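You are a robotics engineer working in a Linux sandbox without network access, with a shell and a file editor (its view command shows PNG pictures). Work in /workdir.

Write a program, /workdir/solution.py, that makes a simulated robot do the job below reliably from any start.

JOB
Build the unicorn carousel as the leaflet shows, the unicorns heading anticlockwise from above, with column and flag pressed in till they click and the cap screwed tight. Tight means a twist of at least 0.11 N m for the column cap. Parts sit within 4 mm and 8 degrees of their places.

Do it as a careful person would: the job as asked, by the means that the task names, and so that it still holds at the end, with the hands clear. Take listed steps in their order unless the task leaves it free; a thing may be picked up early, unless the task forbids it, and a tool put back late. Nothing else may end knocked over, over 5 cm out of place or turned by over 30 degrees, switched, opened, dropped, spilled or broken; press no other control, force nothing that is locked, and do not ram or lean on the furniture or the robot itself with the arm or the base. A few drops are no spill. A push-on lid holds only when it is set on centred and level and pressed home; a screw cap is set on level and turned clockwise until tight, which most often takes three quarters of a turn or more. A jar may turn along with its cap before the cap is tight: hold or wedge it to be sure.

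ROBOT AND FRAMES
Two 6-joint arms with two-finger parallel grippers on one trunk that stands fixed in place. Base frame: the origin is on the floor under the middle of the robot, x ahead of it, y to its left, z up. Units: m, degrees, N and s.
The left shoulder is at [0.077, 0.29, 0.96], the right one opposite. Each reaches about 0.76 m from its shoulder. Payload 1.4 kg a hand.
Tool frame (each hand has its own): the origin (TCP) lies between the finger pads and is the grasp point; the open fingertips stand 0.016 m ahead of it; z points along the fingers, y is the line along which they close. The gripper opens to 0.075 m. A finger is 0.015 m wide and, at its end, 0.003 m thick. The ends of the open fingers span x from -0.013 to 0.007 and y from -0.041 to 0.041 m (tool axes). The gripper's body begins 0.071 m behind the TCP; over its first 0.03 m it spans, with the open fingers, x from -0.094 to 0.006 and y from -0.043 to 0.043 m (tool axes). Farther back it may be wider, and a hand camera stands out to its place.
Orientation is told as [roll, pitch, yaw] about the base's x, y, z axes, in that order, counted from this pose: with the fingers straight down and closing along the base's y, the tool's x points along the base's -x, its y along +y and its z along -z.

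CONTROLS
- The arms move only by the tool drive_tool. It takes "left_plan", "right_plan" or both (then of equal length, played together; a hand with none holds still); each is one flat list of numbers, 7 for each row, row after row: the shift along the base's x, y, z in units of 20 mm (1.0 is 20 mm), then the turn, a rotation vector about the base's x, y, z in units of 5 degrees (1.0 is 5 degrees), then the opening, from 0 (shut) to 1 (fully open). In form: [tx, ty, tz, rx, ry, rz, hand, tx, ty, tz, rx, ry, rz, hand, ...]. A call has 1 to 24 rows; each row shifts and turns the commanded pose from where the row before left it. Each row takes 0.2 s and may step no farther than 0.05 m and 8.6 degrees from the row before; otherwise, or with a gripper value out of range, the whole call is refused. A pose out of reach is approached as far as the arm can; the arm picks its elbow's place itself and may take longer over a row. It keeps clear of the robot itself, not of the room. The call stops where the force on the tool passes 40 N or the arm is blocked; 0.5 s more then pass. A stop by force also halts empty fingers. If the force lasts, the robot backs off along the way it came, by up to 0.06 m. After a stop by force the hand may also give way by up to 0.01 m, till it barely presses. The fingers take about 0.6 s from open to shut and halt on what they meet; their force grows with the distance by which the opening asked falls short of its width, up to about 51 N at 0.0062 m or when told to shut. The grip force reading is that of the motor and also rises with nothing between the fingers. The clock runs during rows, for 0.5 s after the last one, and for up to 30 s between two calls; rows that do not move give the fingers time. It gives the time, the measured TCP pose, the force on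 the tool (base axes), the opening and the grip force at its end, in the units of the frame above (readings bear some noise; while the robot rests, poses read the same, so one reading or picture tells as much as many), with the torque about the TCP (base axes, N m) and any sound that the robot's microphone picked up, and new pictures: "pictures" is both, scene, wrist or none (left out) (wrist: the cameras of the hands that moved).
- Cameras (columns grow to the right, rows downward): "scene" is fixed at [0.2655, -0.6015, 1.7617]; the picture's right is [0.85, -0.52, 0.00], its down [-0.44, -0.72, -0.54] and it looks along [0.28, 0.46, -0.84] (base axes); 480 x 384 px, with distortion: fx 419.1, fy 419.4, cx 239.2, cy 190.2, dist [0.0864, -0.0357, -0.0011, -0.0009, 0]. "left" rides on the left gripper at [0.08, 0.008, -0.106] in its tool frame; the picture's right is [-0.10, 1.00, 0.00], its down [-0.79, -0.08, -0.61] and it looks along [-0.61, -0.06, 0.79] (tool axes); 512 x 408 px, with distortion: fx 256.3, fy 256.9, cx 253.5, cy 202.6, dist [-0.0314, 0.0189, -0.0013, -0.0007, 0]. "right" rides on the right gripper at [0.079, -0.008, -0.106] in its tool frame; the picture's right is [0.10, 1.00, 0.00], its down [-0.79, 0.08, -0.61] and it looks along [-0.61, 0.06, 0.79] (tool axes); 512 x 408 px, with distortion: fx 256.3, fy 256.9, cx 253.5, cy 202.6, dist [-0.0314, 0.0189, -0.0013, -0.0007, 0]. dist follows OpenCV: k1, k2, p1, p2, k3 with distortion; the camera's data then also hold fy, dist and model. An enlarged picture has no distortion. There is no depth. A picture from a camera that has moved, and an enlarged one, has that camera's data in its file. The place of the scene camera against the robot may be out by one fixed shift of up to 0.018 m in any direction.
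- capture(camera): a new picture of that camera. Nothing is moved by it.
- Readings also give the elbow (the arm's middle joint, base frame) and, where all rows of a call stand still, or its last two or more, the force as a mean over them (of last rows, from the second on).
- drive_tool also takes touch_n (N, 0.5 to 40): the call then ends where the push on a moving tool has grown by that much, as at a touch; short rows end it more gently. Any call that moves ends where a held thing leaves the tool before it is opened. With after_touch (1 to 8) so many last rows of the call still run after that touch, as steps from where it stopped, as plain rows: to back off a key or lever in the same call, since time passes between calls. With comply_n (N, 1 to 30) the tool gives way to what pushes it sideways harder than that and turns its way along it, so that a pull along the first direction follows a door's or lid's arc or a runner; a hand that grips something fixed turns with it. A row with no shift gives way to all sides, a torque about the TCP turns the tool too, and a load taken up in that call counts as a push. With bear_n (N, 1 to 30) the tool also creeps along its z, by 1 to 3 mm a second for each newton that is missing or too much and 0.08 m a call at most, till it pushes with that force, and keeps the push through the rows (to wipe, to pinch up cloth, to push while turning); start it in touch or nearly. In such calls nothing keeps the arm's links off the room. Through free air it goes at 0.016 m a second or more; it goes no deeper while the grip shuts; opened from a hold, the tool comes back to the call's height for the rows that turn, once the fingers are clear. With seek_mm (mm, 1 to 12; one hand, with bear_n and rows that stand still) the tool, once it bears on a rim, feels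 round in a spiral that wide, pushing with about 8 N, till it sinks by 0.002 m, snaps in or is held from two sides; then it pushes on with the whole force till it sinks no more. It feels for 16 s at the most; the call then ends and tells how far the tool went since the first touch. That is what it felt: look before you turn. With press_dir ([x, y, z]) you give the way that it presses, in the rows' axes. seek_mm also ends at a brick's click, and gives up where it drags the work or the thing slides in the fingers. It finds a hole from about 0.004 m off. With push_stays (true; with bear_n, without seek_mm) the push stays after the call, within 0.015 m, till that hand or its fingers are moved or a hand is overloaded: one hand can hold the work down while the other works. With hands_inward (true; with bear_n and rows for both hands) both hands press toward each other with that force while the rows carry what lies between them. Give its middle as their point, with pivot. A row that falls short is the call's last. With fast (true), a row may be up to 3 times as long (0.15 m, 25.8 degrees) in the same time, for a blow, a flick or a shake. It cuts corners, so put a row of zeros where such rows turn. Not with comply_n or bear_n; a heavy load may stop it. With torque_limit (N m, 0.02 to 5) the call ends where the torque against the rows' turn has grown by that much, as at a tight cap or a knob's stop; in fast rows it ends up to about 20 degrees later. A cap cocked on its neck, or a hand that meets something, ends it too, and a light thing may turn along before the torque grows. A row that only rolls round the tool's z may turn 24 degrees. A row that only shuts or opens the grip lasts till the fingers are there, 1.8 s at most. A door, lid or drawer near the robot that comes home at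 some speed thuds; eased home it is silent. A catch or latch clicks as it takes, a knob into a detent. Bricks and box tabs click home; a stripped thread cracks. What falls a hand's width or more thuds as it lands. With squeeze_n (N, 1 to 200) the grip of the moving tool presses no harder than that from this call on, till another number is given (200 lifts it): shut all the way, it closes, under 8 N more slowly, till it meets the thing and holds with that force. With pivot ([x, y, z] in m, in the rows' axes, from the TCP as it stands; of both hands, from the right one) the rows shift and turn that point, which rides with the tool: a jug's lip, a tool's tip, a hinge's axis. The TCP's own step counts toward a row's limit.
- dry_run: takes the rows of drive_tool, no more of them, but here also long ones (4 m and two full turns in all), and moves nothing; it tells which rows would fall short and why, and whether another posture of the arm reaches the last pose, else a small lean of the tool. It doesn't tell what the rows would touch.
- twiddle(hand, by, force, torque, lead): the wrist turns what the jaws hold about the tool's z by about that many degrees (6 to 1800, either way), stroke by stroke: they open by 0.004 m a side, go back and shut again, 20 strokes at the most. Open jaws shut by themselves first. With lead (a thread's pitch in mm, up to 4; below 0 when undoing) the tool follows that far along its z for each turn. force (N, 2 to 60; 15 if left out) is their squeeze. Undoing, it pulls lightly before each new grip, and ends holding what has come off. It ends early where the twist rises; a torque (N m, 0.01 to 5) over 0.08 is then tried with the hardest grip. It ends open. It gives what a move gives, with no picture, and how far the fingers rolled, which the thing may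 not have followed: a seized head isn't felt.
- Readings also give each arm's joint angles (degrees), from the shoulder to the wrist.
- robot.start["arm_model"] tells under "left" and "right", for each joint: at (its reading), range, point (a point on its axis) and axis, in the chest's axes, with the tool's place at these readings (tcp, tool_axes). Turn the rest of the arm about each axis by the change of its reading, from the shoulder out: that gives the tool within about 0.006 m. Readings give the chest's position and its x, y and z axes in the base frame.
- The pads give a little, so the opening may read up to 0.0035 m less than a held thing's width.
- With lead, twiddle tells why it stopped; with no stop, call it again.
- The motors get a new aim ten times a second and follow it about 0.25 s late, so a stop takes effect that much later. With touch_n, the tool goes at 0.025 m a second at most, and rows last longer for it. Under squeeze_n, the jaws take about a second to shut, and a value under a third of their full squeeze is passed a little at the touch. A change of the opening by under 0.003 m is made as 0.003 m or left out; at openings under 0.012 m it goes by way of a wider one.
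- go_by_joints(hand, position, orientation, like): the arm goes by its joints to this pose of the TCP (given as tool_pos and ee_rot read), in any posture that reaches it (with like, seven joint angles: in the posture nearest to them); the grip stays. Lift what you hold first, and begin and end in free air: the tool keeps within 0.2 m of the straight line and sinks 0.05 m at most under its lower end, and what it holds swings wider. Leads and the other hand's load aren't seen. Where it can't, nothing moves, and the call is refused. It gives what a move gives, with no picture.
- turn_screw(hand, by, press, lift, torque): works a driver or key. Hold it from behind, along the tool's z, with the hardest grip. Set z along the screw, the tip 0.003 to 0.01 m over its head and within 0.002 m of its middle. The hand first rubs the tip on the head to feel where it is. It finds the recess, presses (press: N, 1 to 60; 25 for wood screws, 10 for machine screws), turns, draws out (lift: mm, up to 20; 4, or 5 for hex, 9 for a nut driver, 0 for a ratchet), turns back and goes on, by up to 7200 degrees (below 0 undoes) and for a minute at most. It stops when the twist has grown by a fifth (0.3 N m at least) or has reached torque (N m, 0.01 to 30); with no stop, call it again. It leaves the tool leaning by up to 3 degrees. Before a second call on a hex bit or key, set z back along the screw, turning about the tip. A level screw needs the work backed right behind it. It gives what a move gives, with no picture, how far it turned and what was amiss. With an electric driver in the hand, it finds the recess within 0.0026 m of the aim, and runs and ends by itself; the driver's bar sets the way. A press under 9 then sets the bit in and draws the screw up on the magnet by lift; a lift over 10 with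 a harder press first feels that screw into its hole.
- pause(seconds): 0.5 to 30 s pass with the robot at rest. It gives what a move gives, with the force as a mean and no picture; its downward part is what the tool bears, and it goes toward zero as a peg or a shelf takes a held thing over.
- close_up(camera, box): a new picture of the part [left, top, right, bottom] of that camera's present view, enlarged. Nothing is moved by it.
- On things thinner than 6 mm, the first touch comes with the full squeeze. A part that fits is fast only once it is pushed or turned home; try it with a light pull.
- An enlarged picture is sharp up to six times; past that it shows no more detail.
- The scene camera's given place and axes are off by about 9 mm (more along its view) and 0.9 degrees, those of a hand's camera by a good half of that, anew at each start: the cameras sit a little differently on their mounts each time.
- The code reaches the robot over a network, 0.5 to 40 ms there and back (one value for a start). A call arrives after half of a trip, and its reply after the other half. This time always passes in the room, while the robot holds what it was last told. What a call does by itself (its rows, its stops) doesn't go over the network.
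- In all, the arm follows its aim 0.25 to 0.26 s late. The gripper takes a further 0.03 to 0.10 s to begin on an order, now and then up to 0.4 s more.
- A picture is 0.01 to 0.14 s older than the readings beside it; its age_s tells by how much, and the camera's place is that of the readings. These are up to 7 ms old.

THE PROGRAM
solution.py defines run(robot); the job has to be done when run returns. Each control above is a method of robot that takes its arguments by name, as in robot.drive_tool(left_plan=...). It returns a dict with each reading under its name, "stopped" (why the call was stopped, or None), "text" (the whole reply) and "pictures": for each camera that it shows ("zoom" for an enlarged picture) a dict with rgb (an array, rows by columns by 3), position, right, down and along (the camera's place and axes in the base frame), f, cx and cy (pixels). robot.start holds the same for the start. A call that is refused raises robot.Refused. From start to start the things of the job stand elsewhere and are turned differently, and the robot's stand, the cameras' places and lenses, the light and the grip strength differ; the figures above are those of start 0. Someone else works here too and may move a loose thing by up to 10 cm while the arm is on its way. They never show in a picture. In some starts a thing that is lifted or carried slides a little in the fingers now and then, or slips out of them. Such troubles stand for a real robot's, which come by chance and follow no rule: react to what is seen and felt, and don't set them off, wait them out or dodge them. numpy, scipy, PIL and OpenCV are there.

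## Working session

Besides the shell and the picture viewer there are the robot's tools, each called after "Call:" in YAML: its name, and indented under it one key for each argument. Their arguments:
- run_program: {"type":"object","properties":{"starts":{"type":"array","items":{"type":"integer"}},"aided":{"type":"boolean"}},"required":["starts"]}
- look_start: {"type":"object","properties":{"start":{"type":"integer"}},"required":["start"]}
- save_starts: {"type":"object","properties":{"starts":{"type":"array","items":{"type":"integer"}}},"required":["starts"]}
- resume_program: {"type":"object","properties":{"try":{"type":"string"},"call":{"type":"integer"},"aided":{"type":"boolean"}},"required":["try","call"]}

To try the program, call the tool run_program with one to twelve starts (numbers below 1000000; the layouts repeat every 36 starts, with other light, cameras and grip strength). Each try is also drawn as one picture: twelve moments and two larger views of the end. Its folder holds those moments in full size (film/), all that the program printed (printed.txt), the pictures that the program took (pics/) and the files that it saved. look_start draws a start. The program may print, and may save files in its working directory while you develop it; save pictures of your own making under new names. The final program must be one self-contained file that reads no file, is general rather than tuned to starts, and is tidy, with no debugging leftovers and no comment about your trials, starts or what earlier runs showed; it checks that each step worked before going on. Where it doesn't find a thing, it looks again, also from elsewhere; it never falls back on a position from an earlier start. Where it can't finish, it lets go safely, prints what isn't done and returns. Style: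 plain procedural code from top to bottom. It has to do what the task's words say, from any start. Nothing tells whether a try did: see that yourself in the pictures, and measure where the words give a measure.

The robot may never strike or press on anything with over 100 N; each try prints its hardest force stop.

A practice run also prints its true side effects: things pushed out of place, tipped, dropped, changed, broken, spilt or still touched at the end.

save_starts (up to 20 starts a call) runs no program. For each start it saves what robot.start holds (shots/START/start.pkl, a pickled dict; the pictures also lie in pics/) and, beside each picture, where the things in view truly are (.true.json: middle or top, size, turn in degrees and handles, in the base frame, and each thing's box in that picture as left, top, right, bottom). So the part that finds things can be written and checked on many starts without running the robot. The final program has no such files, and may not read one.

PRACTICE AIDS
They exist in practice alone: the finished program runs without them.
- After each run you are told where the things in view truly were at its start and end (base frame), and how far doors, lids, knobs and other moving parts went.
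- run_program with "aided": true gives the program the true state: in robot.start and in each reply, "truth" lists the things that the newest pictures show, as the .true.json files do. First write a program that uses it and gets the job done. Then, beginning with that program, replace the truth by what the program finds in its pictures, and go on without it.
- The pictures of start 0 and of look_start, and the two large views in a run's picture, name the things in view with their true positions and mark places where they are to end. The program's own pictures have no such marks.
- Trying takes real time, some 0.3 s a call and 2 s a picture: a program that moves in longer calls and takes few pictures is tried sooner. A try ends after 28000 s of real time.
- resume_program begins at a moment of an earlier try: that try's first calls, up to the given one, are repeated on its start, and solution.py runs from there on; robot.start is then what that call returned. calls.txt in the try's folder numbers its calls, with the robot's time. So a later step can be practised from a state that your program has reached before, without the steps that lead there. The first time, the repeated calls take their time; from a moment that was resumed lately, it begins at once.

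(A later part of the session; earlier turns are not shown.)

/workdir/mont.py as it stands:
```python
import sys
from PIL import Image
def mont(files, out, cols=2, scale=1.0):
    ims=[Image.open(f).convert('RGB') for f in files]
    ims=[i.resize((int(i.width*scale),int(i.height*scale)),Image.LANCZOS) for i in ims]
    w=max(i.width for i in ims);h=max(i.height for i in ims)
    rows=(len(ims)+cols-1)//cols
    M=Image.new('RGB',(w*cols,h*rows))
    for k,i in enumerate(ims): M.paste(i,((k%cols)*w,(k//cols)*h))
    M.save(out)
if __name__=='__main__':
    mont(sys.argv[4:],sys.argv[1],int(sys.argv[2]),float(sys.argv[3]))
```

View /tmp/a.png

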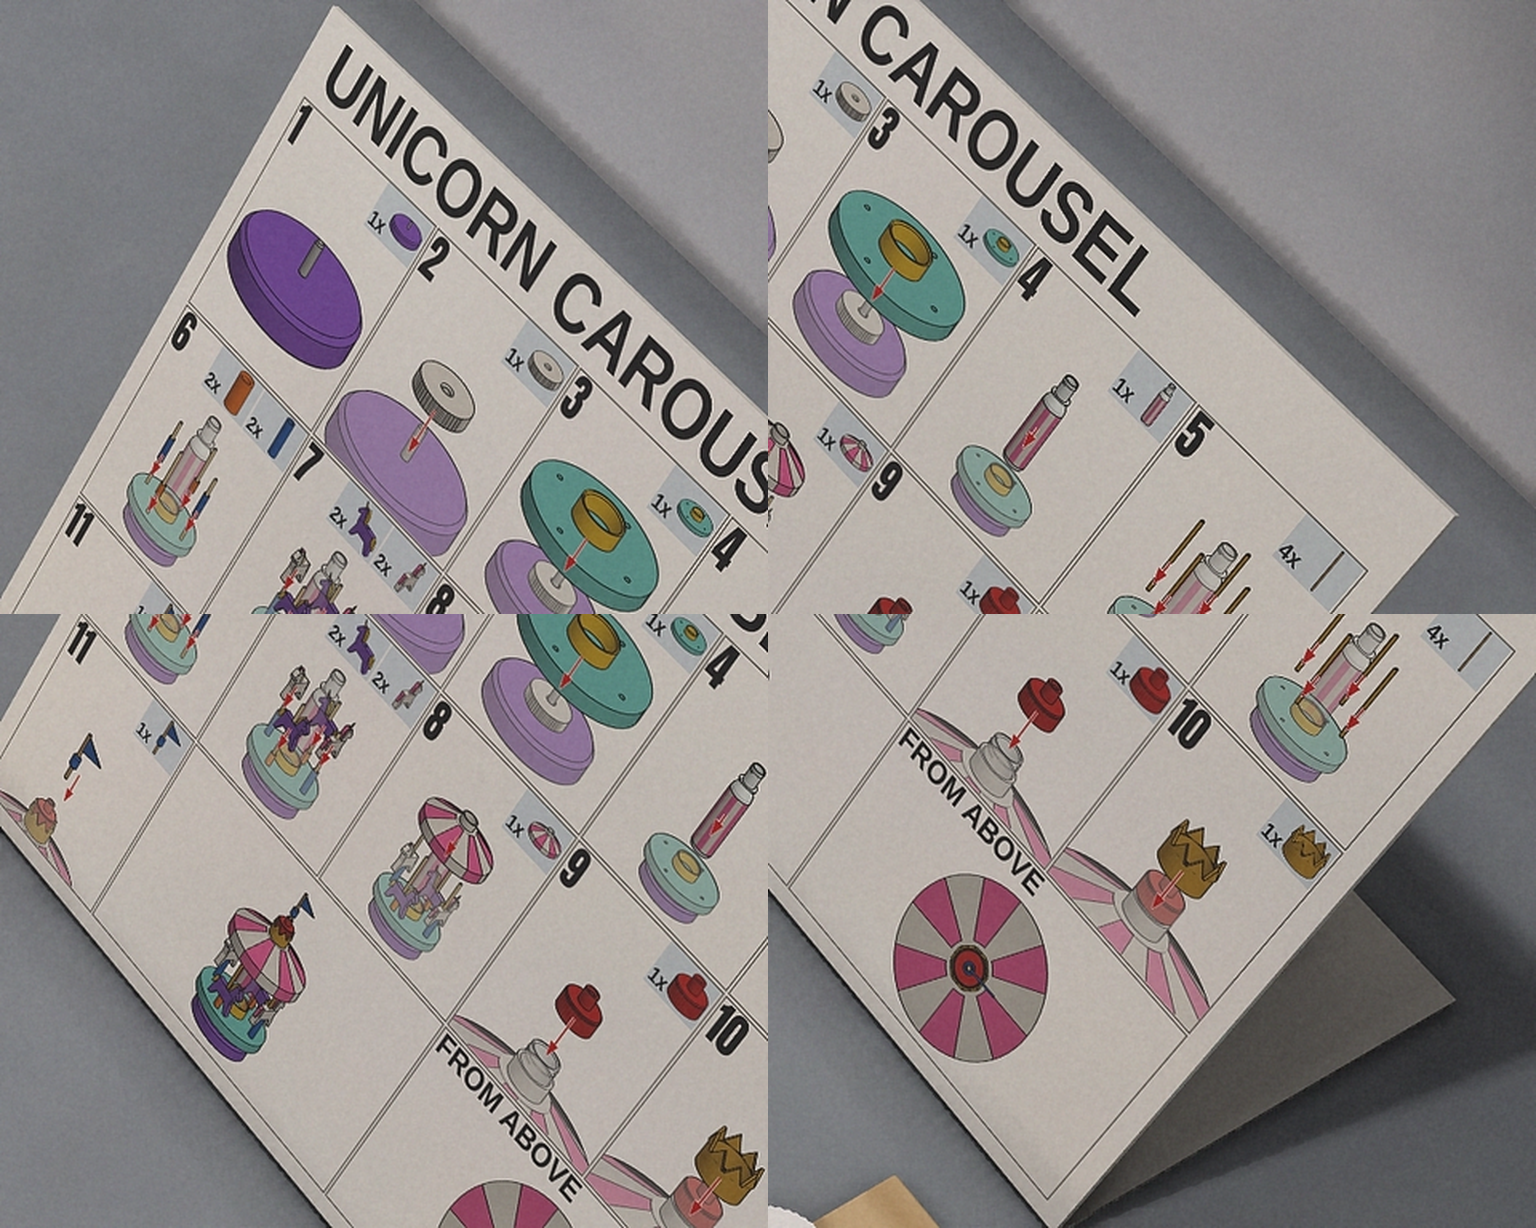

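View /tmp/b.png

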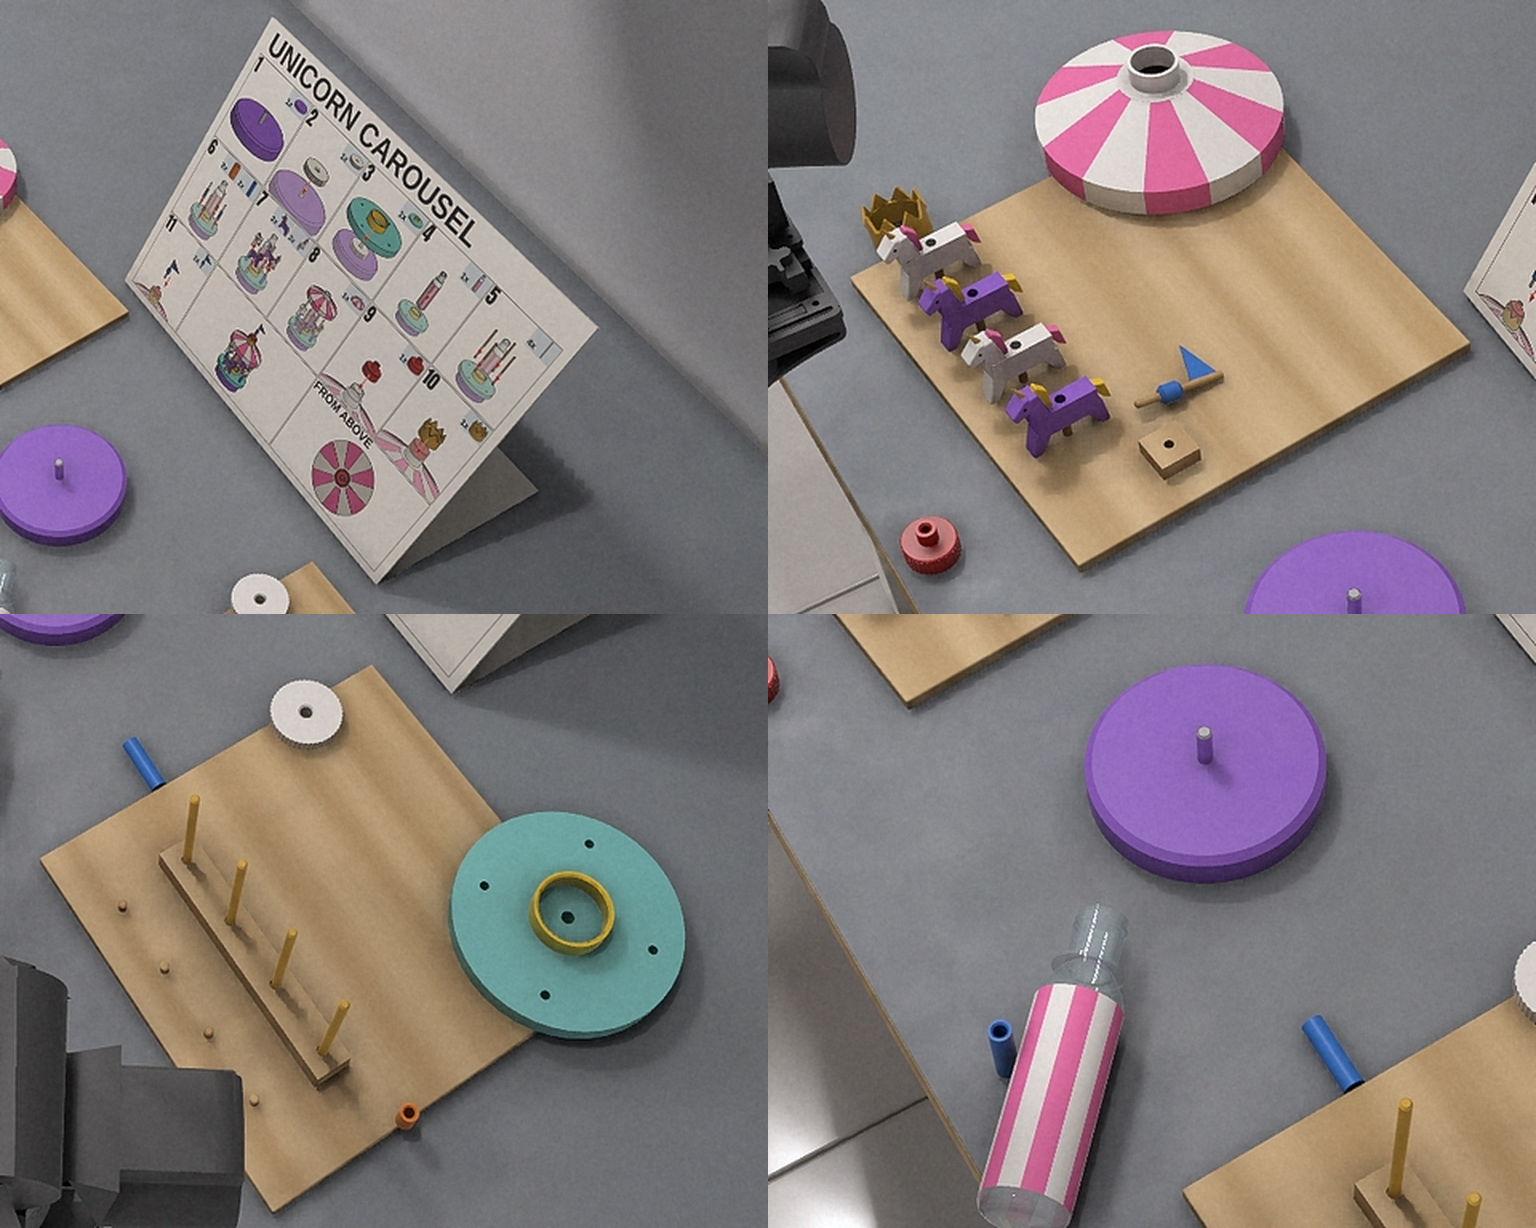

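View /workdir/runs/002_start0/film.png

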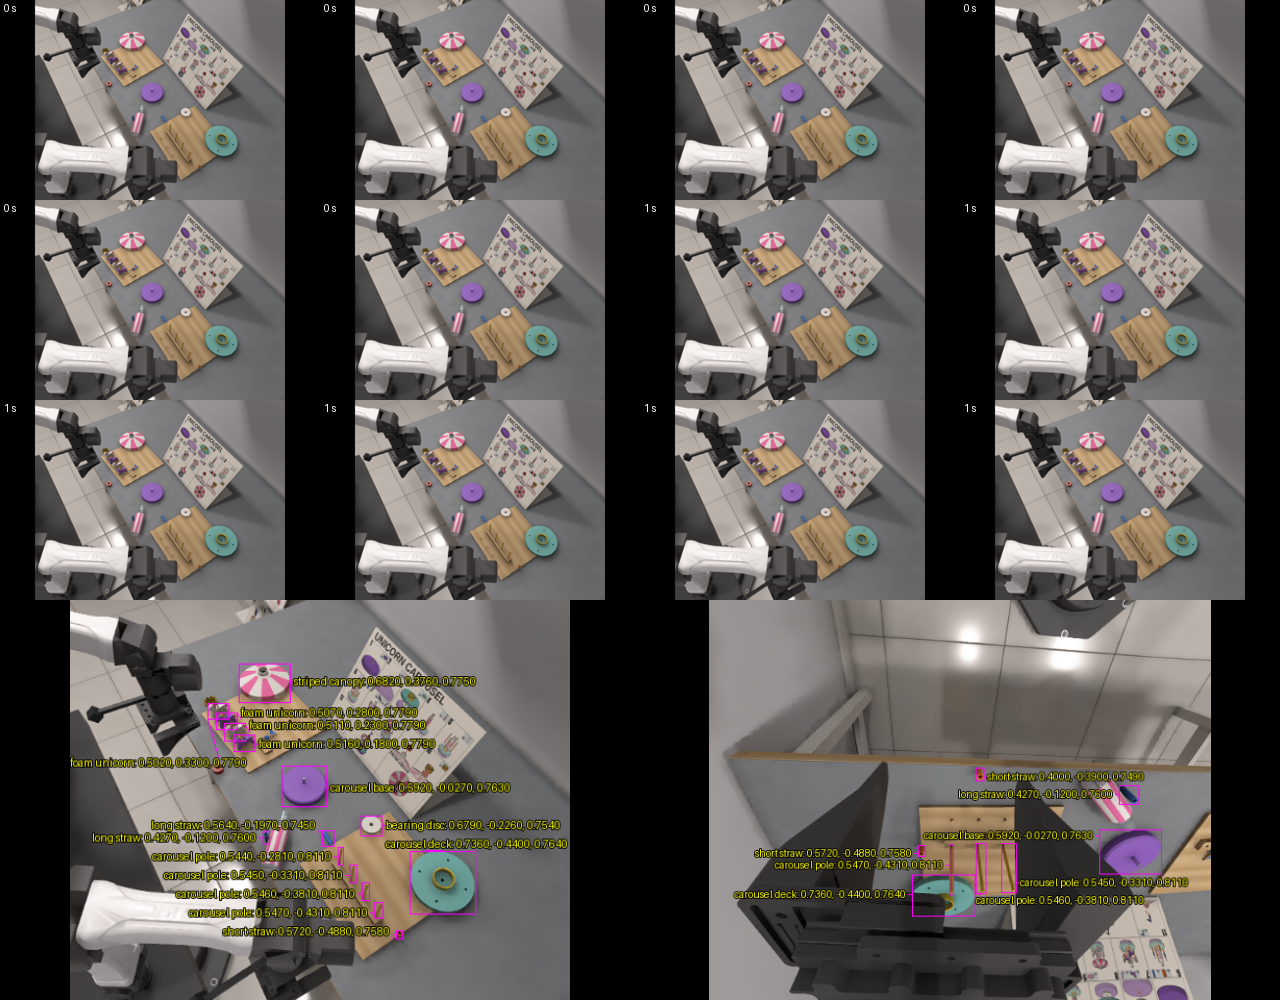

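```bash
cd /workdir && python3 mont.py /tmp/a.png 3 1.3 shots/{1,2,3,4,5,6}/pics/000_scene.png; python3 mont.py /tmp/b.png 3 1.3 shots/{7,8,9,10,11,12}/pics/000_scene.png; python3 - <<'EOF'
import json,pickle
for s in range(20):
    T={}
    for c in ('scene','left','right'):
        for t in json.load(open(f'shots/{s}/pics/000_{c}.true.json'))['things']:
            T[(t['name'],tuple(t['centre']))]=t
    st=pickle.load(open(f'shots/{s}/start.pkl','rb'))
    print('start',s, st['left_tool_pos'],st['right_tool_pos'],st['pictures']['scene']['position'], st['chest position'])
    if s<8:
      for k in sorted(T):
        t=T[k]; print('   ',t['name'],t['centre'],t['size'],t['yaw'],t['tilt'],t['foot_top_z'])
EOF
```

```text
start 0 [0.3027, 0.1351, 0.9614] [0.266, -0.4587, 0.995] [ 0.2655 -0.6015  1.7617] [-0.0, -0.0, 0.9598]
    bearing disc [0.679, -0.226, 0.754] [0.05, 0.05, 0.01] -39.0 0 [0.749, 0.759]
    carousel base [0.592, -0.027, 0.763] [0.124, 0.124, 0.046] -73.0 0 [0.74, 0.786]
    carousel deck [0.736, -0.44, 0.764] [0.15, 0.15, 0.031] -144.0 0 [0.749, 0.78]
    carousel pole [0.544, -0.281, 0.811] [0.006, 0.006, 0.124] -89.0 2 [0.749, 0.873]
    carousel pole [0.545, -0.331, 0.811] [0.006, 0.006, 0.124] -89.0 2 [0.749, 0.873]
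    carousel pole [0.546, -0.381, 0.811] [0.006, 0.006, 0.124] -89.0 2 [0.749, 0.873]
    carousel pole [0.547, -0.431, 0.811] [0.006, 0.006, 0.124] -89.0 2 [0.749, 0.873]
    foam unicorn [0.502, 0.33, 0.779] [0.064, 0.012, 0.061] -175.0 0 [0.749, 0.81]
    foam unicorn [0.507, 0.28, 0.779] [0.064, 0.012, 0.061] -175.0 0 [0.749, 0.81]
    foam unicorn [0.511, 0.23, 0.779] [0.064, 0.012, 0.061] -175.0 0 [0.749, 0.81]
    foam unicorn [0.516, 0.18, 0.779] [0.064, 0.012, 0.061] -175.0 0 [0.749, 0.81]
    long straw [0.427, -0.12, 0.76] [0.012, 0.012, 0.04] -94.0 0 [0.74, 0.78]
    long straw [0.564, -0.197, 0.745] [0.012, 0.012, 0.04] -1.0 90 [0.738, 0.753]
    short straw [0.4, -0.39, 0.749] [0.012, 0.012, 0.019] -148.0 0 [0.74, 0.759]
    short straw [0.572, -0.488, 0.758] [0.012, 0.012, 0.019] -89.0 0 [0.749, 0.768]
    striped canopy [0.682, 0.376, 0.775] [0.16, 0.16, 0.056] -94.0 5 [0.738, 0.811]
start 1 [0.3153, 0.116, 0.9615] [0.3489, -0.1813, 0.9618] [ 0.3203 -0.3475  1.8799] [-0.0002, 0.0, 0.9598]
    bearing disc [0.621, -0.133, 0.745] [0.05, 0.05, 0.01] -23.0 0 [0.74, 0.75]
    carousel base [0.593, 0.006, 0.763] [0.124, 0.124, 0.046] -85.0 0 [0.74, 0.786]
    carousel deck [0.655, -0.438, 0.764] [0.15, 0.15, 0.031] 18.0 7 [0.737, 0.791]
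    carousel pole [0.527, -0.377, 0.811] [0.006, 0.006, 0.124] -90.0 2 [0.749, 0.873]
    carousel pole [0.527, -0.327, 0.811] [0.006, 0.006, 0.124] -90.0 2 [0.749, 0.873]
    carousel pole [0.527, -0.277, 0.811] [0.006, 0.006, 0.124] -90.0 2 [0.749, 0.873]
    carousel pole [0.527, -0.227, 0.811] [0.006, 0.006, 0.124] -90.0 2 [0.749, 0.873]
    foam unicorn [0.497, 0.406, 0.779] [0.064, 0.012, 0.061] -174.0 0 [0.749, 0.81]
    foam unicorn [0.502, 0.357, 0.779] [0.064, 0.012, 0.061] -174.0 0 [0.749, 0.81]
    foam unicorn [0.507, 0.307, 0.779] [0.064, 0.012, 0.061] -174.0 0 [0.749, 0.81]
    foam unicorn [0.513, 0.257, 0.779] [0.064, 0.012, 0.061] -174.0 0 [0.749, 0.81]
    long straw [0.404, -0.315, 0.76] [0.012, 0.012, 0.04] -60.0 0 [0.74, 0.78]
    long straw [0.52, -0.465, 0.76] [0.012, 0.012, 0.04] 158.0 0 [0.74, 0.78]
    short straw [0.455, -0.072, 0.749] [0.012, 0.012, 0.019] 165.0 0 [0.74, 0.759]
    short straw [0.474, -0.235, 0.758] [0.012, 0.012, 0.019] 52.0 0 [0.749, 0.768]
    striped canopy [0.666, 0.462, 0.775] [0.16, 0.16, 0.056] 3.0 5 [0.738, 0.811]
start 2 [0.3237, 0.0857, 0.9616] [0.2993, -0.5488, 0.9632] [0.1786 0.166  1.8399] [0.0001, -0.0001, 0.96]
    bearing disc [0.347, -0.318, 0.754] [0.05, 0.05, 0.01] 87.0 21 [0.739, 0.768]
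    carousel base [0.52, -0.035, 0.763] [0.124, 0.124, 0.046] -87.0 0 [0.74, 0.786]
    carousel deck [0.591, -0.415, 0.764] [0.15, 0.15, 0.031] -108.0 0 [0.749, 0.78]
    carousel pole [0.424, -0.299, 0.811] [0.006, 0.006, 0.124] -87.0 2 [0.749, 0.873]
    carousel pole [0.427, -0.349, 0.811] [0.006, 0.006, 0.124] -87.0 2 [0.749, 0.873]
    carousel pole [0.429, -0.399, 0.811] [0.006, 0.006, 0.124] -87.0 2 [0.749, 0.873]
    carousel pole [0.431, -0.449, 0.811] [0.006, 0.006, 0.124] -87.0 2 [0.749, 0.873]
    foam unicorn [0.394, 0.2, 0.779] [0.064, 0.012, 0.061] -180.0 0 [0.749, 0.81]
    foam unicorn [0.394, 0.25, 0.779] [0.064, 0.012, 0.061] -180.0 0 [0.749, 0.81]
    foam unicorn [0.394, 0.3, 0.779] [0.064, 0.012, 0.061] -180.0 0 [0.749, 0.81]
    foam unicorn [0.394, 0.35, 0.779] [0.064, 0.012, 0.061] 180.0 0 [0.749, 0.81]
    long straw [0.452, -0.294, 0.769] [0.012, 0.012, 0.04] 161.0 0 [0.749, 0.789]
    long straw [0.464, -0.149, 0.76] [0.012, 0.012, 0.04] -148.0 0 [0.74, 0.78]
    short straw [0.298, -0.117, 0.749] [0.012, 0.012, 0.019] 7.0 0 [0.74, 0.759]
    short straw [0.351, -0.19, 0.749] [0.012, 0.012, 0.019] -18.0 0 [0.74, 0.759]
    striped canopy [0.579, 0.383, 0.774] [0.16, 0.16, 0.056] -114.0 5 [0.74, 0.809]
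start 3 [0.3218, 0.0896, 0.962] [0.3272, -0.2208, 0.9926] [ 0.1407 -0.3139  1.846 ] [0.0003, 0.0, 0.9602]
    bearing disc [0.309, -0.551, 0.745] [0.05, 0.05, 0.01] -172.0 0 [0.74, 0.75]
    carousel base [0.374, -0.037, 0.763] [0.124, 0.124, 0.046] -76.0 0 [0.74, 0.786]
    carousel deck [0.487, -0.426, 0.764] [0.15, 0.15, 0.031] 2.0 0 [0.749, 0.78]
    carousel pole [0.327, -0.427, 0.811] [0.006, 0.006, 0.124] -90.0 2 [0.749, 0.873]
    carousel pole [0.327, -0.377, 0.811] [0.006, 0.006, 0.124] -90.0 2 [0.749, 0.873]
    carousel pole [0.327, -0.327, 0.811] [0.006, 0.006, 0.124] -90.0 2 [0.749, 0.873]
    carousel pole [0.327, -0.277, 0.811] [0.006, 0.006, 0.124] -90.0 2 [0.749, 0.873]
    foam unicorn [0.317, 0.207, 0.779] [0.064, 0.012, 0.061] 177.0 0 [0.749, 0.81]
    foam unicorn [0.32, 0.257, 0.779] [0.064, 0.012, 0.061] 177.0 0 [0.749, 0.81]
    foam unicorn [0.323, 0.307, 0.779] [0.064, 0.012, 0.061] 177.0 0 [0.749, 0.81]
    foam unicorn [0.326, 0.357, 0.779] [0.064, 0.012, 0.061] 177.0 0 [0.749, 0.81]
    long straw [0.274, -0.059, 0.76] [0.012, 0.012, 0.04] 171.0 0 [0.74, 0.78]
    roof crown [0.524, -0.05, 0.752] [0.039, 0.039, 0.025] -165.0 0 [0.74, 0.765]
    short straw [0.233, -0.171, 0.749] [0.012, 0.012, 0.019] -19.0 0 [0.74, 0.759]
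    short straw [0.326, -0.244, 0.758] [0.012, 0.012, 0.019] -45.0 0 [0.749, 0.768]
    striped canopy [0.495, 0.37, 0.776] [0.16, 0.16, 0.056] -32.0 6 [0.739, 0.813]
start 4 [0.3553, 0.3032, 0.9612] [0.2996, -0.4047, 0.958] [0.0409 1.4064 1.8417] [-0.0, 0.0, 0.9601]
    bearing disc [0.742, -0.152, 0.745] [0.05, 0.05, 0.01] -168.0 0 [0.74, 0.75]
    carousel base [0.495, 0.124, 0.763] [0.124, 0.124, 0.046] -85.0 0 [0.74, 0.786]
    carousel deck [0.525, -0.244, 0.764] [0.15, 0.15, 0.031] -93.0 0 [0.749, 0.78]
    carousel pole [0.407, -0.268, 0.811] [0.006, 0.006, 0.124] -93.0 2 [0.749, 0.873]
    carousel pole [0.409, -0.218, 0.811] [0.006, 0.006, 0.124] -93.0 2 [0.749, 0.873]
    carousel pole [0.412, -0.168, 0.811] [0.006, 0.006, 0.124] -93.0 2 [0.749, 0.873]
    carousel pole [0.414, -0.118, 0.811] [0.006, 0.006, 0.124] -93.0 2 [0.749, 0.873]
    foam unicorn [0.394, 0.35, 0.779] [0.064, 0.012, 0.061] -180.0 0 [0.749, 0.81]
    foam unicorn [0.394, 0.4, 0.779] [0.064, 0.012, 0.061] -180.0 0 [0.749, 0.81]
    foam unicorn [0.394, 0.45, 0.779] [0.064, 0.012, 0.061] -180.0 0 [0.749, 0.81]
    foam unicorn [0.394, 0.5, 0.779] [0.064, 0.012, 0.061] 180.0 0 [0.749, 0.81]
    long straw [0.359, 0.144, 0.76] [0.012, 0.012, 0.04] -171.0 0 [0.74, 0.78]
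    long straw [0.586, 0.057, 0.76] [0.012, 0.012, 0.04] 111.0 0 [0.74, 0.78]
    short straw [0.337, -0.349, 0.749] [0.012, 0.012, 0.019] -16.0 0 [0.74, 0.759]
    short straw [0.636, -0.035, 0.749] [0.012, 0.012, 0.019] 151.0 0 [0.74, 0.759]
    striped canopy [0.573, 0.363, 0.777] [0.16, 0.16, 0.056] -76.0 0 [0.749, 0.805]
start 5 [0.3157, 0.114, 0.9609] [0.3211, -0.2272, 1.0289] [0.1128 0.6923 1.451 ] [-0.0, -0.0001, 0.96]
    bearing disc [0.449, -0.552, 0.745] [0.05, 0.05, 0.01] 178.0 0 [0.74, 0.75]
    carousel base [0.47, -0.022, 0.763] [0.124, 0.124, 0.046] -72.0 0 [0.74, 0.786]
    carousel deck [0.598, -0.414, 0.764] [0.15, 0.15, 0.031] 131.0 0 [0.749, 0.78]
    carousel pole [0.427, -0.427, 0.811] [0.006, 0.006, 0.124] -90.0 2 [0.749, 0.873]
    carousel pole [0.427, -0.377, 0.811] [0.006, 0.006, 0.124] -90.0 2 [0.749, 0.873]
    carousel pole [0.427, -0.327, 0.811] [0.006, 0.006, 0.124] -90.0 2 [0.749, 0.873]
    carousel pole [0.427, -0.277, 0.811] [0.006, 0.006, 0.124] -90.0 2 [0.749, 0.873]
    foam unicorn [0.367, 0.182, 0.779] [0.064, 0.012, 0.061] 175.0 0 [0.749, 0.81]
    foam unicorn [0.372, 0.232, 0.779] [0.064, 0.012, 0.061] 175.0 0 [0.749, 0.81]
    foam unicorn [0.377, 0.282, 0.779] [0.064, 0.012, 0.061] 175.0 0 [0.749, 0.81]
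    foam unicorn [0.382, 0.332, 0.779] [0.064, 0.012, 0.061] 175.0 0 [0.749, 0.81]
    long straw [0.437, -0.454, 0.769] [0.012, 0.012, 0.04] 39.0 0 [0.749, 0.789]
    long straw [0.625, -0.027, 0.76] [0.012, 0.012, 0.04] -78.0 0 [0.74, 0.78]
    short straw [0.401, -0.173, 0.749] [0.012, 0.012, 0.019] -17.0 0 [0.74, 0.759]
    short straw [0.625, -0.132, 0.749] [0.012, 0.012, 0.019] 160.0 0 [0.74, 0.759]
    striped canopy [0.582, 0.334, 0.774] [0.16, 0.16, 0.056] -23.0 5 [0.738, 0.81]
start 6 [0.3169, 0.0966, 0.9625] [0.321, -0.2277, 1.0178] [0.0594 0.8972 1.2048] [-0.0, 0.0, 0.9601]
    bearing disc [0.352, -0.137, 0.745] [0.05, 0.05, 0.01] 130.0 0 [0.74, 0.75]
    carousel base [0.39, 0.0, 0.763] [0.124, 0.124, 0.046] -90.0 0 [0.74, 0.786]
    carousel deck [0.597, -0.398, 0.761] [0.15, 0.15, 0.031] -113.0 4 [0.738, 0.784]
    carousel pole [0.347, -0.386, 0.811] [0.006, 0.006, 0.124] -92.0 2 [0.749, 0.873]
    carousel pole [0.349, -0.336, 0.811] [0.006, 0.006, 0.124] -92.0 2 [0.749, 0.873]
    carousel pole [0.351, -0.286, 0.811] [0.006, 0.006, 0.124] -92.0 2 [0.749, 0.873]
    carousel pole [0.352, -0.236, 0.811] [0.006, 0.006, 0.124] -92.0 2 [0.749, 0.873]
    foam unicorn [0.257, 0.276, 0.779] [0.064, 0.012, 0.061] 175.0 0 [0.749, 0.81]
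    foam unicorn [0.261, 0.326, 0.779] [0.064, 0.012, 0.061] 175.0 0 [0.749, 0.81]
    foam unicorn [0.265, 0.376, 0.779] [0.064, 0.012, 0.061] 175.0 0 [0.749, 0.81]
    foam unicorn [0.269, 0.426, 0.779] [0.064, 0.012, 0.061] 175.0 0 [0.749, 0.81]
    long straw [0.297, -0.35, 0.769] [0.012, 0.012, 0.04] 106.0 0 [0.749, 0.789]
    long straw [0.507, -0.066, 0.76] [0.012, 0.012, 0.04] 1.0 0 [0.74, 0.78]
    short straw [0.208, -0.343, 0.749] [0.012, 0.012, 0.019] 103.0 0 [0.74, 0.759]
    short straw [0.53, -0.248, 0.758] [0.012, 0.012, 0.019] -40.0 0 [0.749, 0.768]
    striped canopy [0.448, 0.256, 0.777] [0.16, 0.16, 0.056] -7.0 0 [0.749, 0.805]
start 7 [0.256, 0.0902, 1.0014] [0.2924, -0.1608, 1.0127] [0.2674 0.7877 1.4169] [-0.0, 0.0, 0.9601]
    bearing disc [0.687, -0.082, 0.745] [0.05, 0.05, 0.01] -149.0 0 [0.74, 0.75]
    carousel base [0.531, 0.02, 0.763] [0.124, 0.124, 0.046] -95.0 0 [0.74, 0.786]
    carousel deck [0.617, -0.366, 0.764] [0.15, 0.15, 0.031] -36.0 0 [0.749, 0.78]
    carousel pole [0.477, -0.377, 0.811] [0.006, 0.006, 0.124] -90.0 2 [0.749, 0.873]
    carousel pole [0.477, -0.327, 0.811] [0.006, 0.006, 0.124] -90.0 2 [0.749, 0.873]
    carousel pole [0.477, -0.277, 0.811] [0.006, 0.006, 0.124] -90.0 2 [0.749, 0.873]
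    carousel pole [0.477, -0.227, 0.811] [0.006, 0.006, 0.124] -90.0 2 [0.749, 0.873]
    foam unicorn [0.43, 0.257, 0.779] [0.064, 0.012, 0.061] 177.0 0 [0.749, 0.81]
    foam unicorn [0.433, 0.307, 0.779] [0.064, 0.012, 0.061] 177.0 0 [0.749, 0.81]
    foam unicorn [0.435, 0.357, 0.779] [0.064, 0.012, 0.061] 177.0 0 [0.749, 0.81]
    foam unicorn [0.438, 0.407, 0.779] [0.064, 0.012, 0.061] 177.0 0 [0.749, 0.81]
    long straw [0.401, -0.462, 0.745] [0.012, 0.012, 0.04] -179.0 90 [0.738, 0.753]
    long straw [0.462, -0.476, 0.745] [0.012, 0.012, 0.04] -152.0 90 [0.738, 0.753]
    short straw [0.362, -0.107, 0.749] [0.012, 0.012, 0.019] -51.0 0 [0.74, 0.759]
    short straw [0.518, -0.205, 0.758] [0.012, 0.012, 0.019] -167.0 0 [0.749, 0.768]
    striped canopy [0.618, 0.362, 0.777] [0.16, 0.16, 0.056] 34.0 0 [0.749, 0.805]
start 8 [0.3515, 0.1788, 0.9621] [0.2824, -0.4281, 0.9923] [-0.2069  1.1238  2.0509] [0.0001, 0.0001, 0.9599]
start 9 [0.2877, 0.418, 0.9593] [0.318, -0.2332, 1.0096] [-0.1302  0.8809  1.9121] [-0.0001, 0.0001, 0.96]
start 10 [0.3073, 0.1243, 0.9614] [0.2558, -0.47, 1.0079] [ 0.0893 -0.1662  1.899 ] [0.0, -0.0002, 0.9596]
start 11 [0.3228, 0.2314, 1.0149] [0.2878, -0.4222, 0.958] [ 0.1779 -0.1844  1.8804] [-0.0001, 0.0, 0.96]
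start 12 [0.2999, 0.146, 0.9609] [0.3161, -0.102, 0.9617] [0.0102 0.9229 1.1839] [-0.0001, -0.0, 0.9601]
start 13 [0.307, 0.1276, 0.991] [0.3533, -0.175, 0.9616] [ 0.1378 -0.2692  1.814 ] [0.0001, -0.0002, 0.96]
start 14 [0.3221, 0.2266, 1.0092] [0.3114, -0.1152, 0.962] [0.0586 0.8648 1.4116] [0.0001, -0.0, 0.9599]
start 15 [0.3257, 0.2275, 0.9604] [0.2615, -0.0778, 0.9964] [0.1946 1.2267 1.609 ] [-0.0001, 0.0, 0.9599]
start 16 [0.3531, 0.1786, 0.9611] [0.3168, -0.103, 0.9616] [-0.7239  0.8267  1.8826] [0.0, 0.0001, 0.96]
start 17 [0.3128, 0.1105, 0.9618] [0.2432, -0.4865, 0.993] [0.1436 0.7695 1.4763] [0.0001, -0.0, 0.9601]
start 18 [0.2731, 0.0057, 0.9621] [0.3105, -0.3506, 0.9607] [-0.2263 -0.6646  2.0328] [0.0, 0.0, 0.9599]
start 19 [0.3031, 0.1389, 0.9611] [0.2603, -0.4666, 0.9592] [0.2262 0.1151 1.8853] [0.0001, 0.0001, 0.9599]
```

View /tmp/a.png

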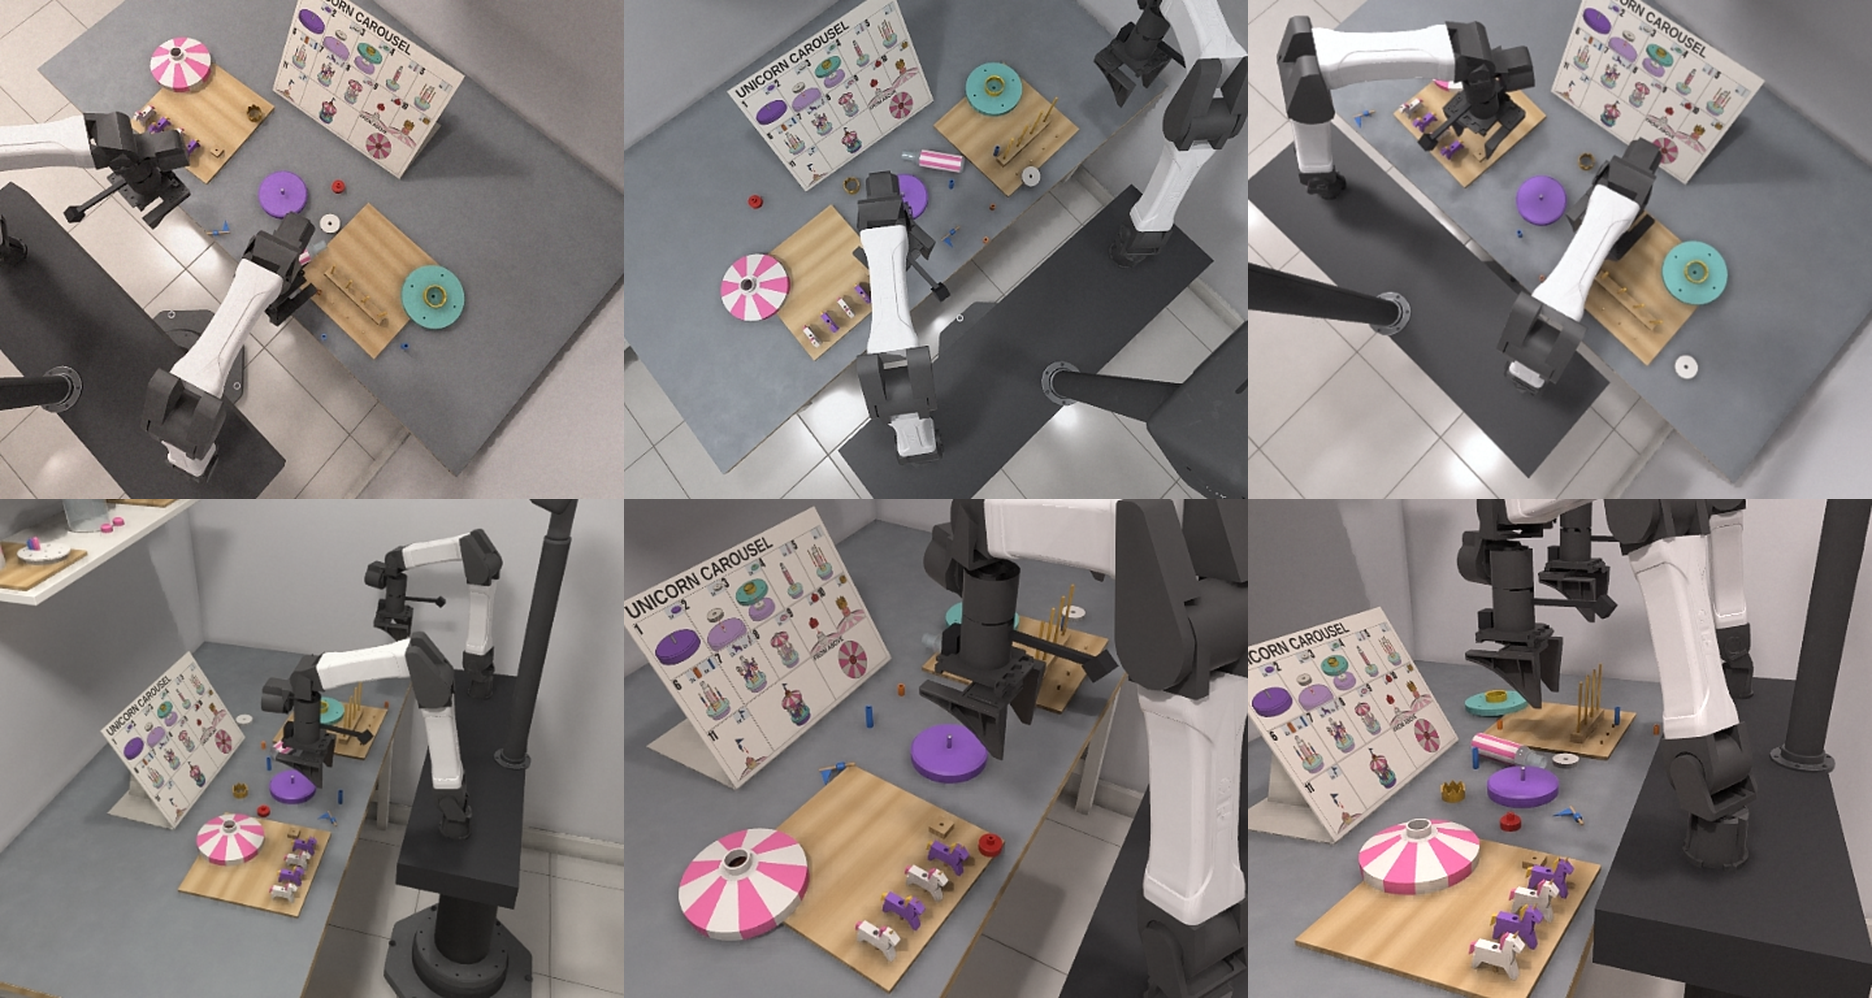

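View /tmp/b.png

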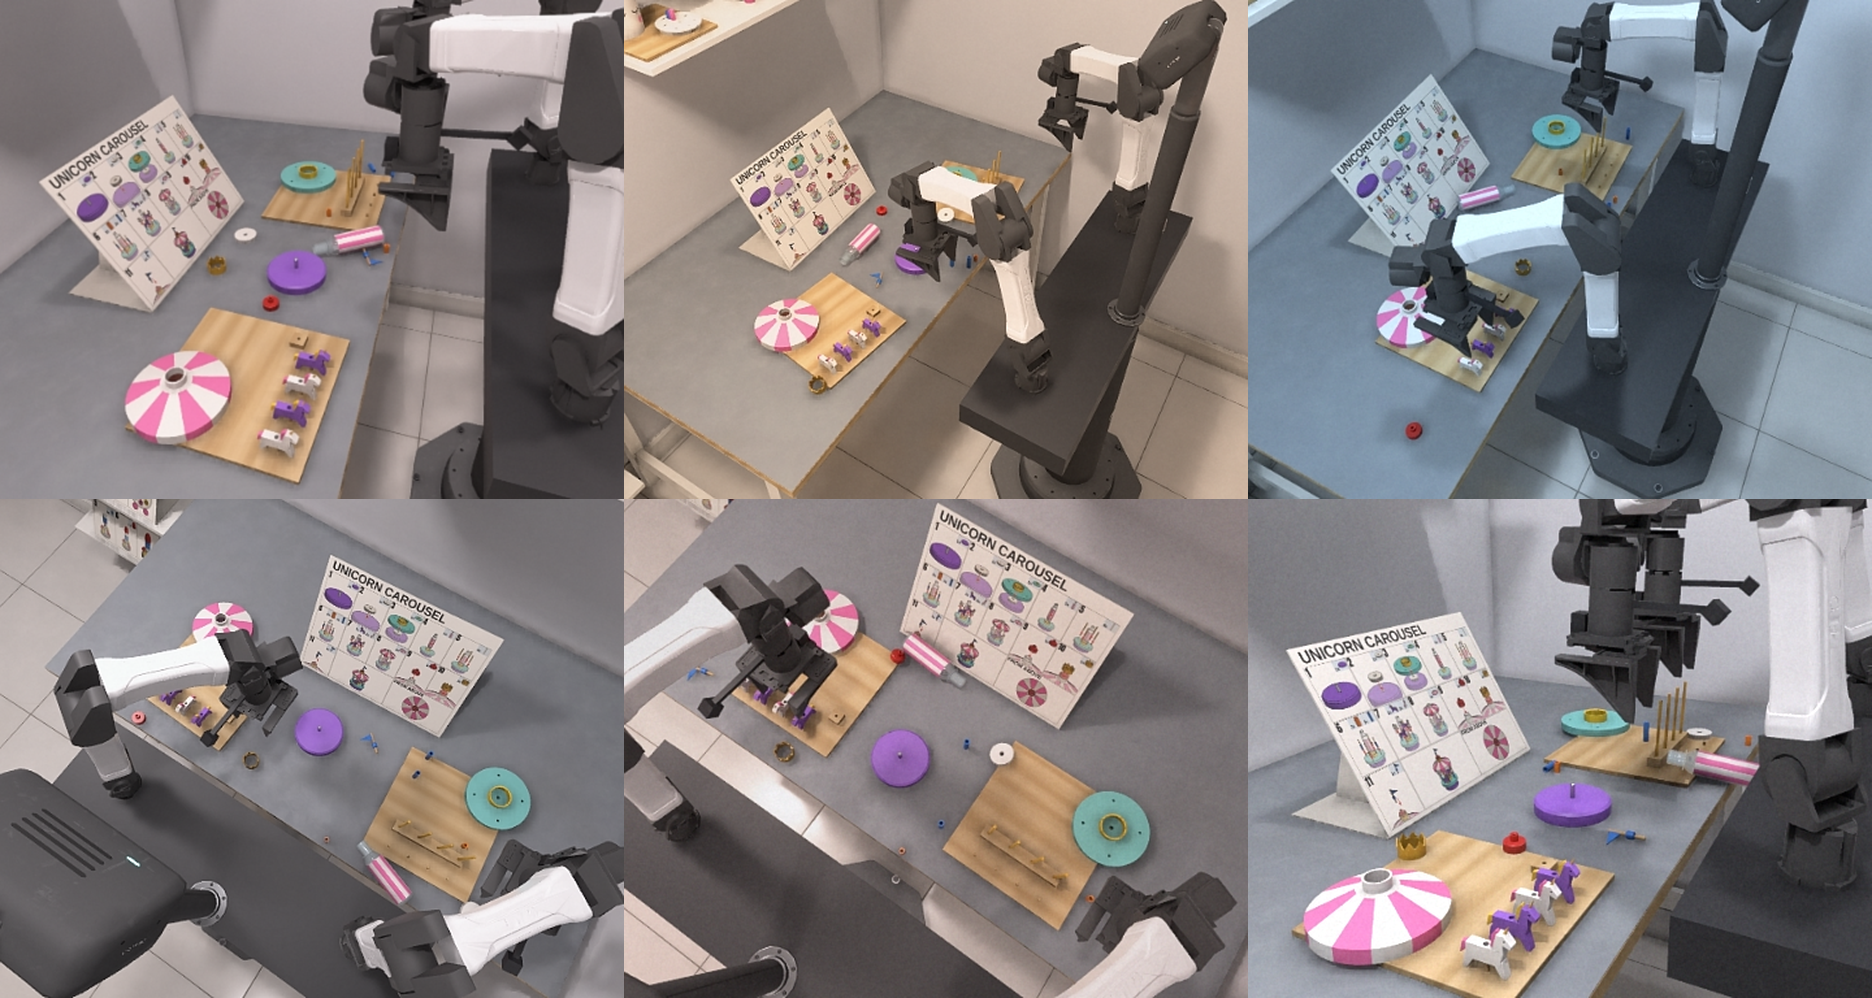

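```bash
cd /workdir
python3 - <<'EOF'
import pickle, numpy as np
from scipy.spatial.transform import Rotation as Ro
np.set_printoptions(precision=4,suppress=True,linewidth=150)
for s in (0,1,5):
    st=pickle.load(open(f'shots/{s}/start.pkl','rb'))
    for side in ('left','right'):
        m=st['arm_model'][side]
        P=np.array(m['point']);A=np.array(m['axis']);q=np.array(m['at']);tcp=np.array(m['tcp']);T=np.array(m['tool_axes']).T
        tgt=np.array([0,0,0,0,0,90,0.])
        for i in range(7):
            if i==2: continue
            R=Ro.from_rotvec(A[i]/np.linalg.norm(A[i])*np.radians(tgt[i]-q[i])).as_matrix()
            p=P[i].copy()
            P[i+1:]=(P[i+1:]-p)@R.T+p;A[i+1:]=A[i+1:]@R.T;tcp=R@(tcp-p)+p;T=R@T
        print(s,side);print(np.c_[P,A]);print(tcp,T.ravel())
    print({k:(v if k!='rgb' else v.shape) for k,v in st['pictures']['left'].items()})
EOF
cat > solution.py <<'EOF'
import time, os, numpy as np
def run(robot):
    print(os.getcwd(), os.cpu_count(), [x for x in dir(robot) if not x.startswith('_')])
    r=robot.start
    def mv(rows,**k):
        t=time.time()
        r=robot.drive_tool(right_plan=[float(x) for row in rows for x in row],**k)
        print(np.round(np.sum(rows,0)[:3]*20,2), '->', r['clock'], r['right_tool_pos'], r['right_ee_rot'], r['right_joint angles'], r['right_force'], r['stopped'], 'dt %.2f'%(time.time()-t))
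        return r
    r=mv([[0,0,0,0,0,0,1]])
    print(r['text']); print(r.keys())
    mv([[1,1,0,0,0,0,1]]*8)
    mv([[0,0,0,0,0,0,1]])
    mv([[0,0,0,0,0,0,1]]*10)
    for ax in range(3):
      for sg in (1,-1):
        for i in range(12):
            row=[0,0,0,0,0,0,1]; row[ax]=sg*0.05
            mv([row])
    print(robot.dry_run(right_plan=[10,0,0,0,0,0,1])['text'])
    t=time.time(); r=robot.capture(camera='right'); print('cap',time.time()-t, r.keys())
    t=time.time(); r=robot.close_up(camera='right',box=[200,150,300,230]); print('cu',time.time()-t, r['text'])
EOF
```

```text
0 left
[[ 0.06    0.3    -0.0409  0.      0.     -1.    ]
 [ 0.08    0.3     0.     -0.      1.      0.    ]
 [ 0.08    0.3     0.      0.      0.      0.    ]
 [ 0.08    0.3     0.264  -0.      1.      0.    ]
 [ 0.0199  0.3     0.5089 -0.      1.     -0.    ]
 [-0.0196  0.3     0.5829 -1.     -0.     -0.0001]
 [ 0.0199  0.3     0.6182  0.0001 -0.0001 -1.    ]]
[0.0639 0.3    0.7493] [ 1.     -0.0001 -0.0001  0.0001  1.      0.0001  0.0001  0.      1.    ]
0 right
[[ 0.06   -0.3    -0.0409  0.      0.      1.    ]
 [ 0.08   -0.3     0.      0.      1.      0.    ]
 [ 0.08   -0.3     0.      0.      0.      0.    ]
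 [ 0.08   -0.3     0.264   0.      1.     -0.    ]
 [ 0.0201 -0.2999  0.509   0.      1.     -0.    ]
 [-0.0194 -0.3     0.583   1.     -0.      0.    ]
 [ 0.0201 -0.3001  0.6183  0.0001  0.      1.    ]]
[ 0.064  -0.3     0.7493] [ 1.      0.0001  0.0001 -0.      1.0001  0.     -0.      0.      1.    ]
{'position': array([0.2237, 0.1457, 1.0683]), 'right': array([ 0.1079,  0.9941, -0.0124]), 'down': array([ 0.7884, -0.0779,  0.6103]), 'along': array([ 0.6057, -0.0756, -0.7921]), 'f': 256.3, 'cx': 253.5, 'cy': 202.6, 'fy': 256.9, 'dist': array([-0.0314,  0.0189, -0.0013, -0.0007,  0.    ]), 'model': 'radial', 'age_s': 0.015, 'rgb': (408, 512, 3)}
1 left
[[ 0.06    0.3    -0.0409  0.      0.     -1.    ]
 [ 0.08    0.3     0.      0.0001  1.      0.    ]
 [ 0.08    0.3     0.      0.      0.      0.    ]
 [ 0.08    0.3     0.264   0.0001  1.     -0.    ]
 [ 0.0199  0.3     0.509   0.0001  1.      0.    ]
 [-0.0195  0.3     0.583  -1.      0.0001  0.0001]
 [ 0.02    0.3     0.6183 -0.0001 -0.0001 -1.    ]]
[0.064  0.3    0.7494] [ 1.      0.0001  0.0001 -0.0001  1.      0.0001 -0.0001 -0.0001  1.    ]
1 right
[[ 0.06   -0.3    -0.0409  0.      0.      1.    ]
 [ 0.08   -0.3     0.     -0.0001  1.      0.    ]
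 [ 0.08   -0.3     0.      0.      0.      0.    ]
 [ 0.08   -0.3     0.264  -0.0001  1.     -0.    ]
 [ 0.0201 -0.2999  0.509  -0.0001  1.      0.    ]
 [-0.0194 -0.3     0.583   1.      0.0001 -0.0001]
 [ 0.0201 -0.3     0.6183  0.0001  0.0001  1.    ]]
[ 0.0642 -0.3     0.7493] [ 1.     -0.      0.0001 -0.      1.      0.0001 -0.0001 -0.0001  1.    ]
{'position': array([0.2348, 0.1243, 1.0676]), 'right': array([0.1038, 0.9945, 0.0057]), 'down': array([ 0.7806, -0.085 ,  0.6193]), 'along': array([ 0.6164, -0.0599, -0.7851]), 'f': 256.3, 'cx': 253.5, 'cy': 202.6, 'fy': 256.9, 'dist': array([-0.0314,  0.0189, -0.0013, -0.0007,  0.    ]), 'model': 'radial', 'age_s': 0.08, 'rgb': (408, 512, 3)}
5 left
[[ 0.06    0.3    -0.0409  0.      0.     -1.    ]
 [ 0.0799  0.3    -0.      0.      1.      0.    ]
 [ 0.0799  0.3    -0.      0.      0.      0.    ]
 [ 0.0799  0.3     0.264   0.      1.     -0.    ]
 [ 0.0199  0.3     0.5091  0.      1.     -0.    ]
 [-0.0196  0.3     0.583  -1.      0.     -0.    ]
 [ 0.0199  0.3     0.6184  0.      0.     -1.0001]]
[0.0639 0.3    0.7493] [ 1.     -0.0001 -0.      0.0001  1.     -0.      0.      0.0001  1.0001]
5 right
[[ 0.06   -0.3    -0.0409  0.      0.      1.    ]
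 [ 0.08   -0.3     0.      0.0001  1.      0.    ]
 [ 0.08   -0.3     0.      0.      0.      0.    ]
 [ 0.0801 -0.3     0.264   0.0001  1.      0.    ]
 [ 0.0201 -0.3     0.5089  0.0001  1.      0.    ]
 [-0.0194 -0.3     0.5829  1.     -0.0001 -0.    ]
 [ 0.0201 -0.3     0.6182  0.0001  0.      1.    ]]
[ 0.0641 -0.3     0.7492] [ 1.      0.0002  0.0001 -0.0002  1.      0.     -0.0001 -0.      1.    ]
{'position': array([0.2356, 0.1215, 1.0671]), 'right': array([0.101 , 0.9949, 0.0046]), 'down': array([ 0.7811, -0.0822,  0.619 ]), 'along': array([ 0.6162, -0.059 , -0.7853]), 'f': 256.3, 'cx': 253.5, 'cy': 202.6, 'fy': 256.9, 'dist': array([-0.0314,  0.0189, -0.0013, -0.0007,  0.    ]), 'model': 'radial', 'age_s': 0.049, 'rgb': (408, 512, 3)}
```

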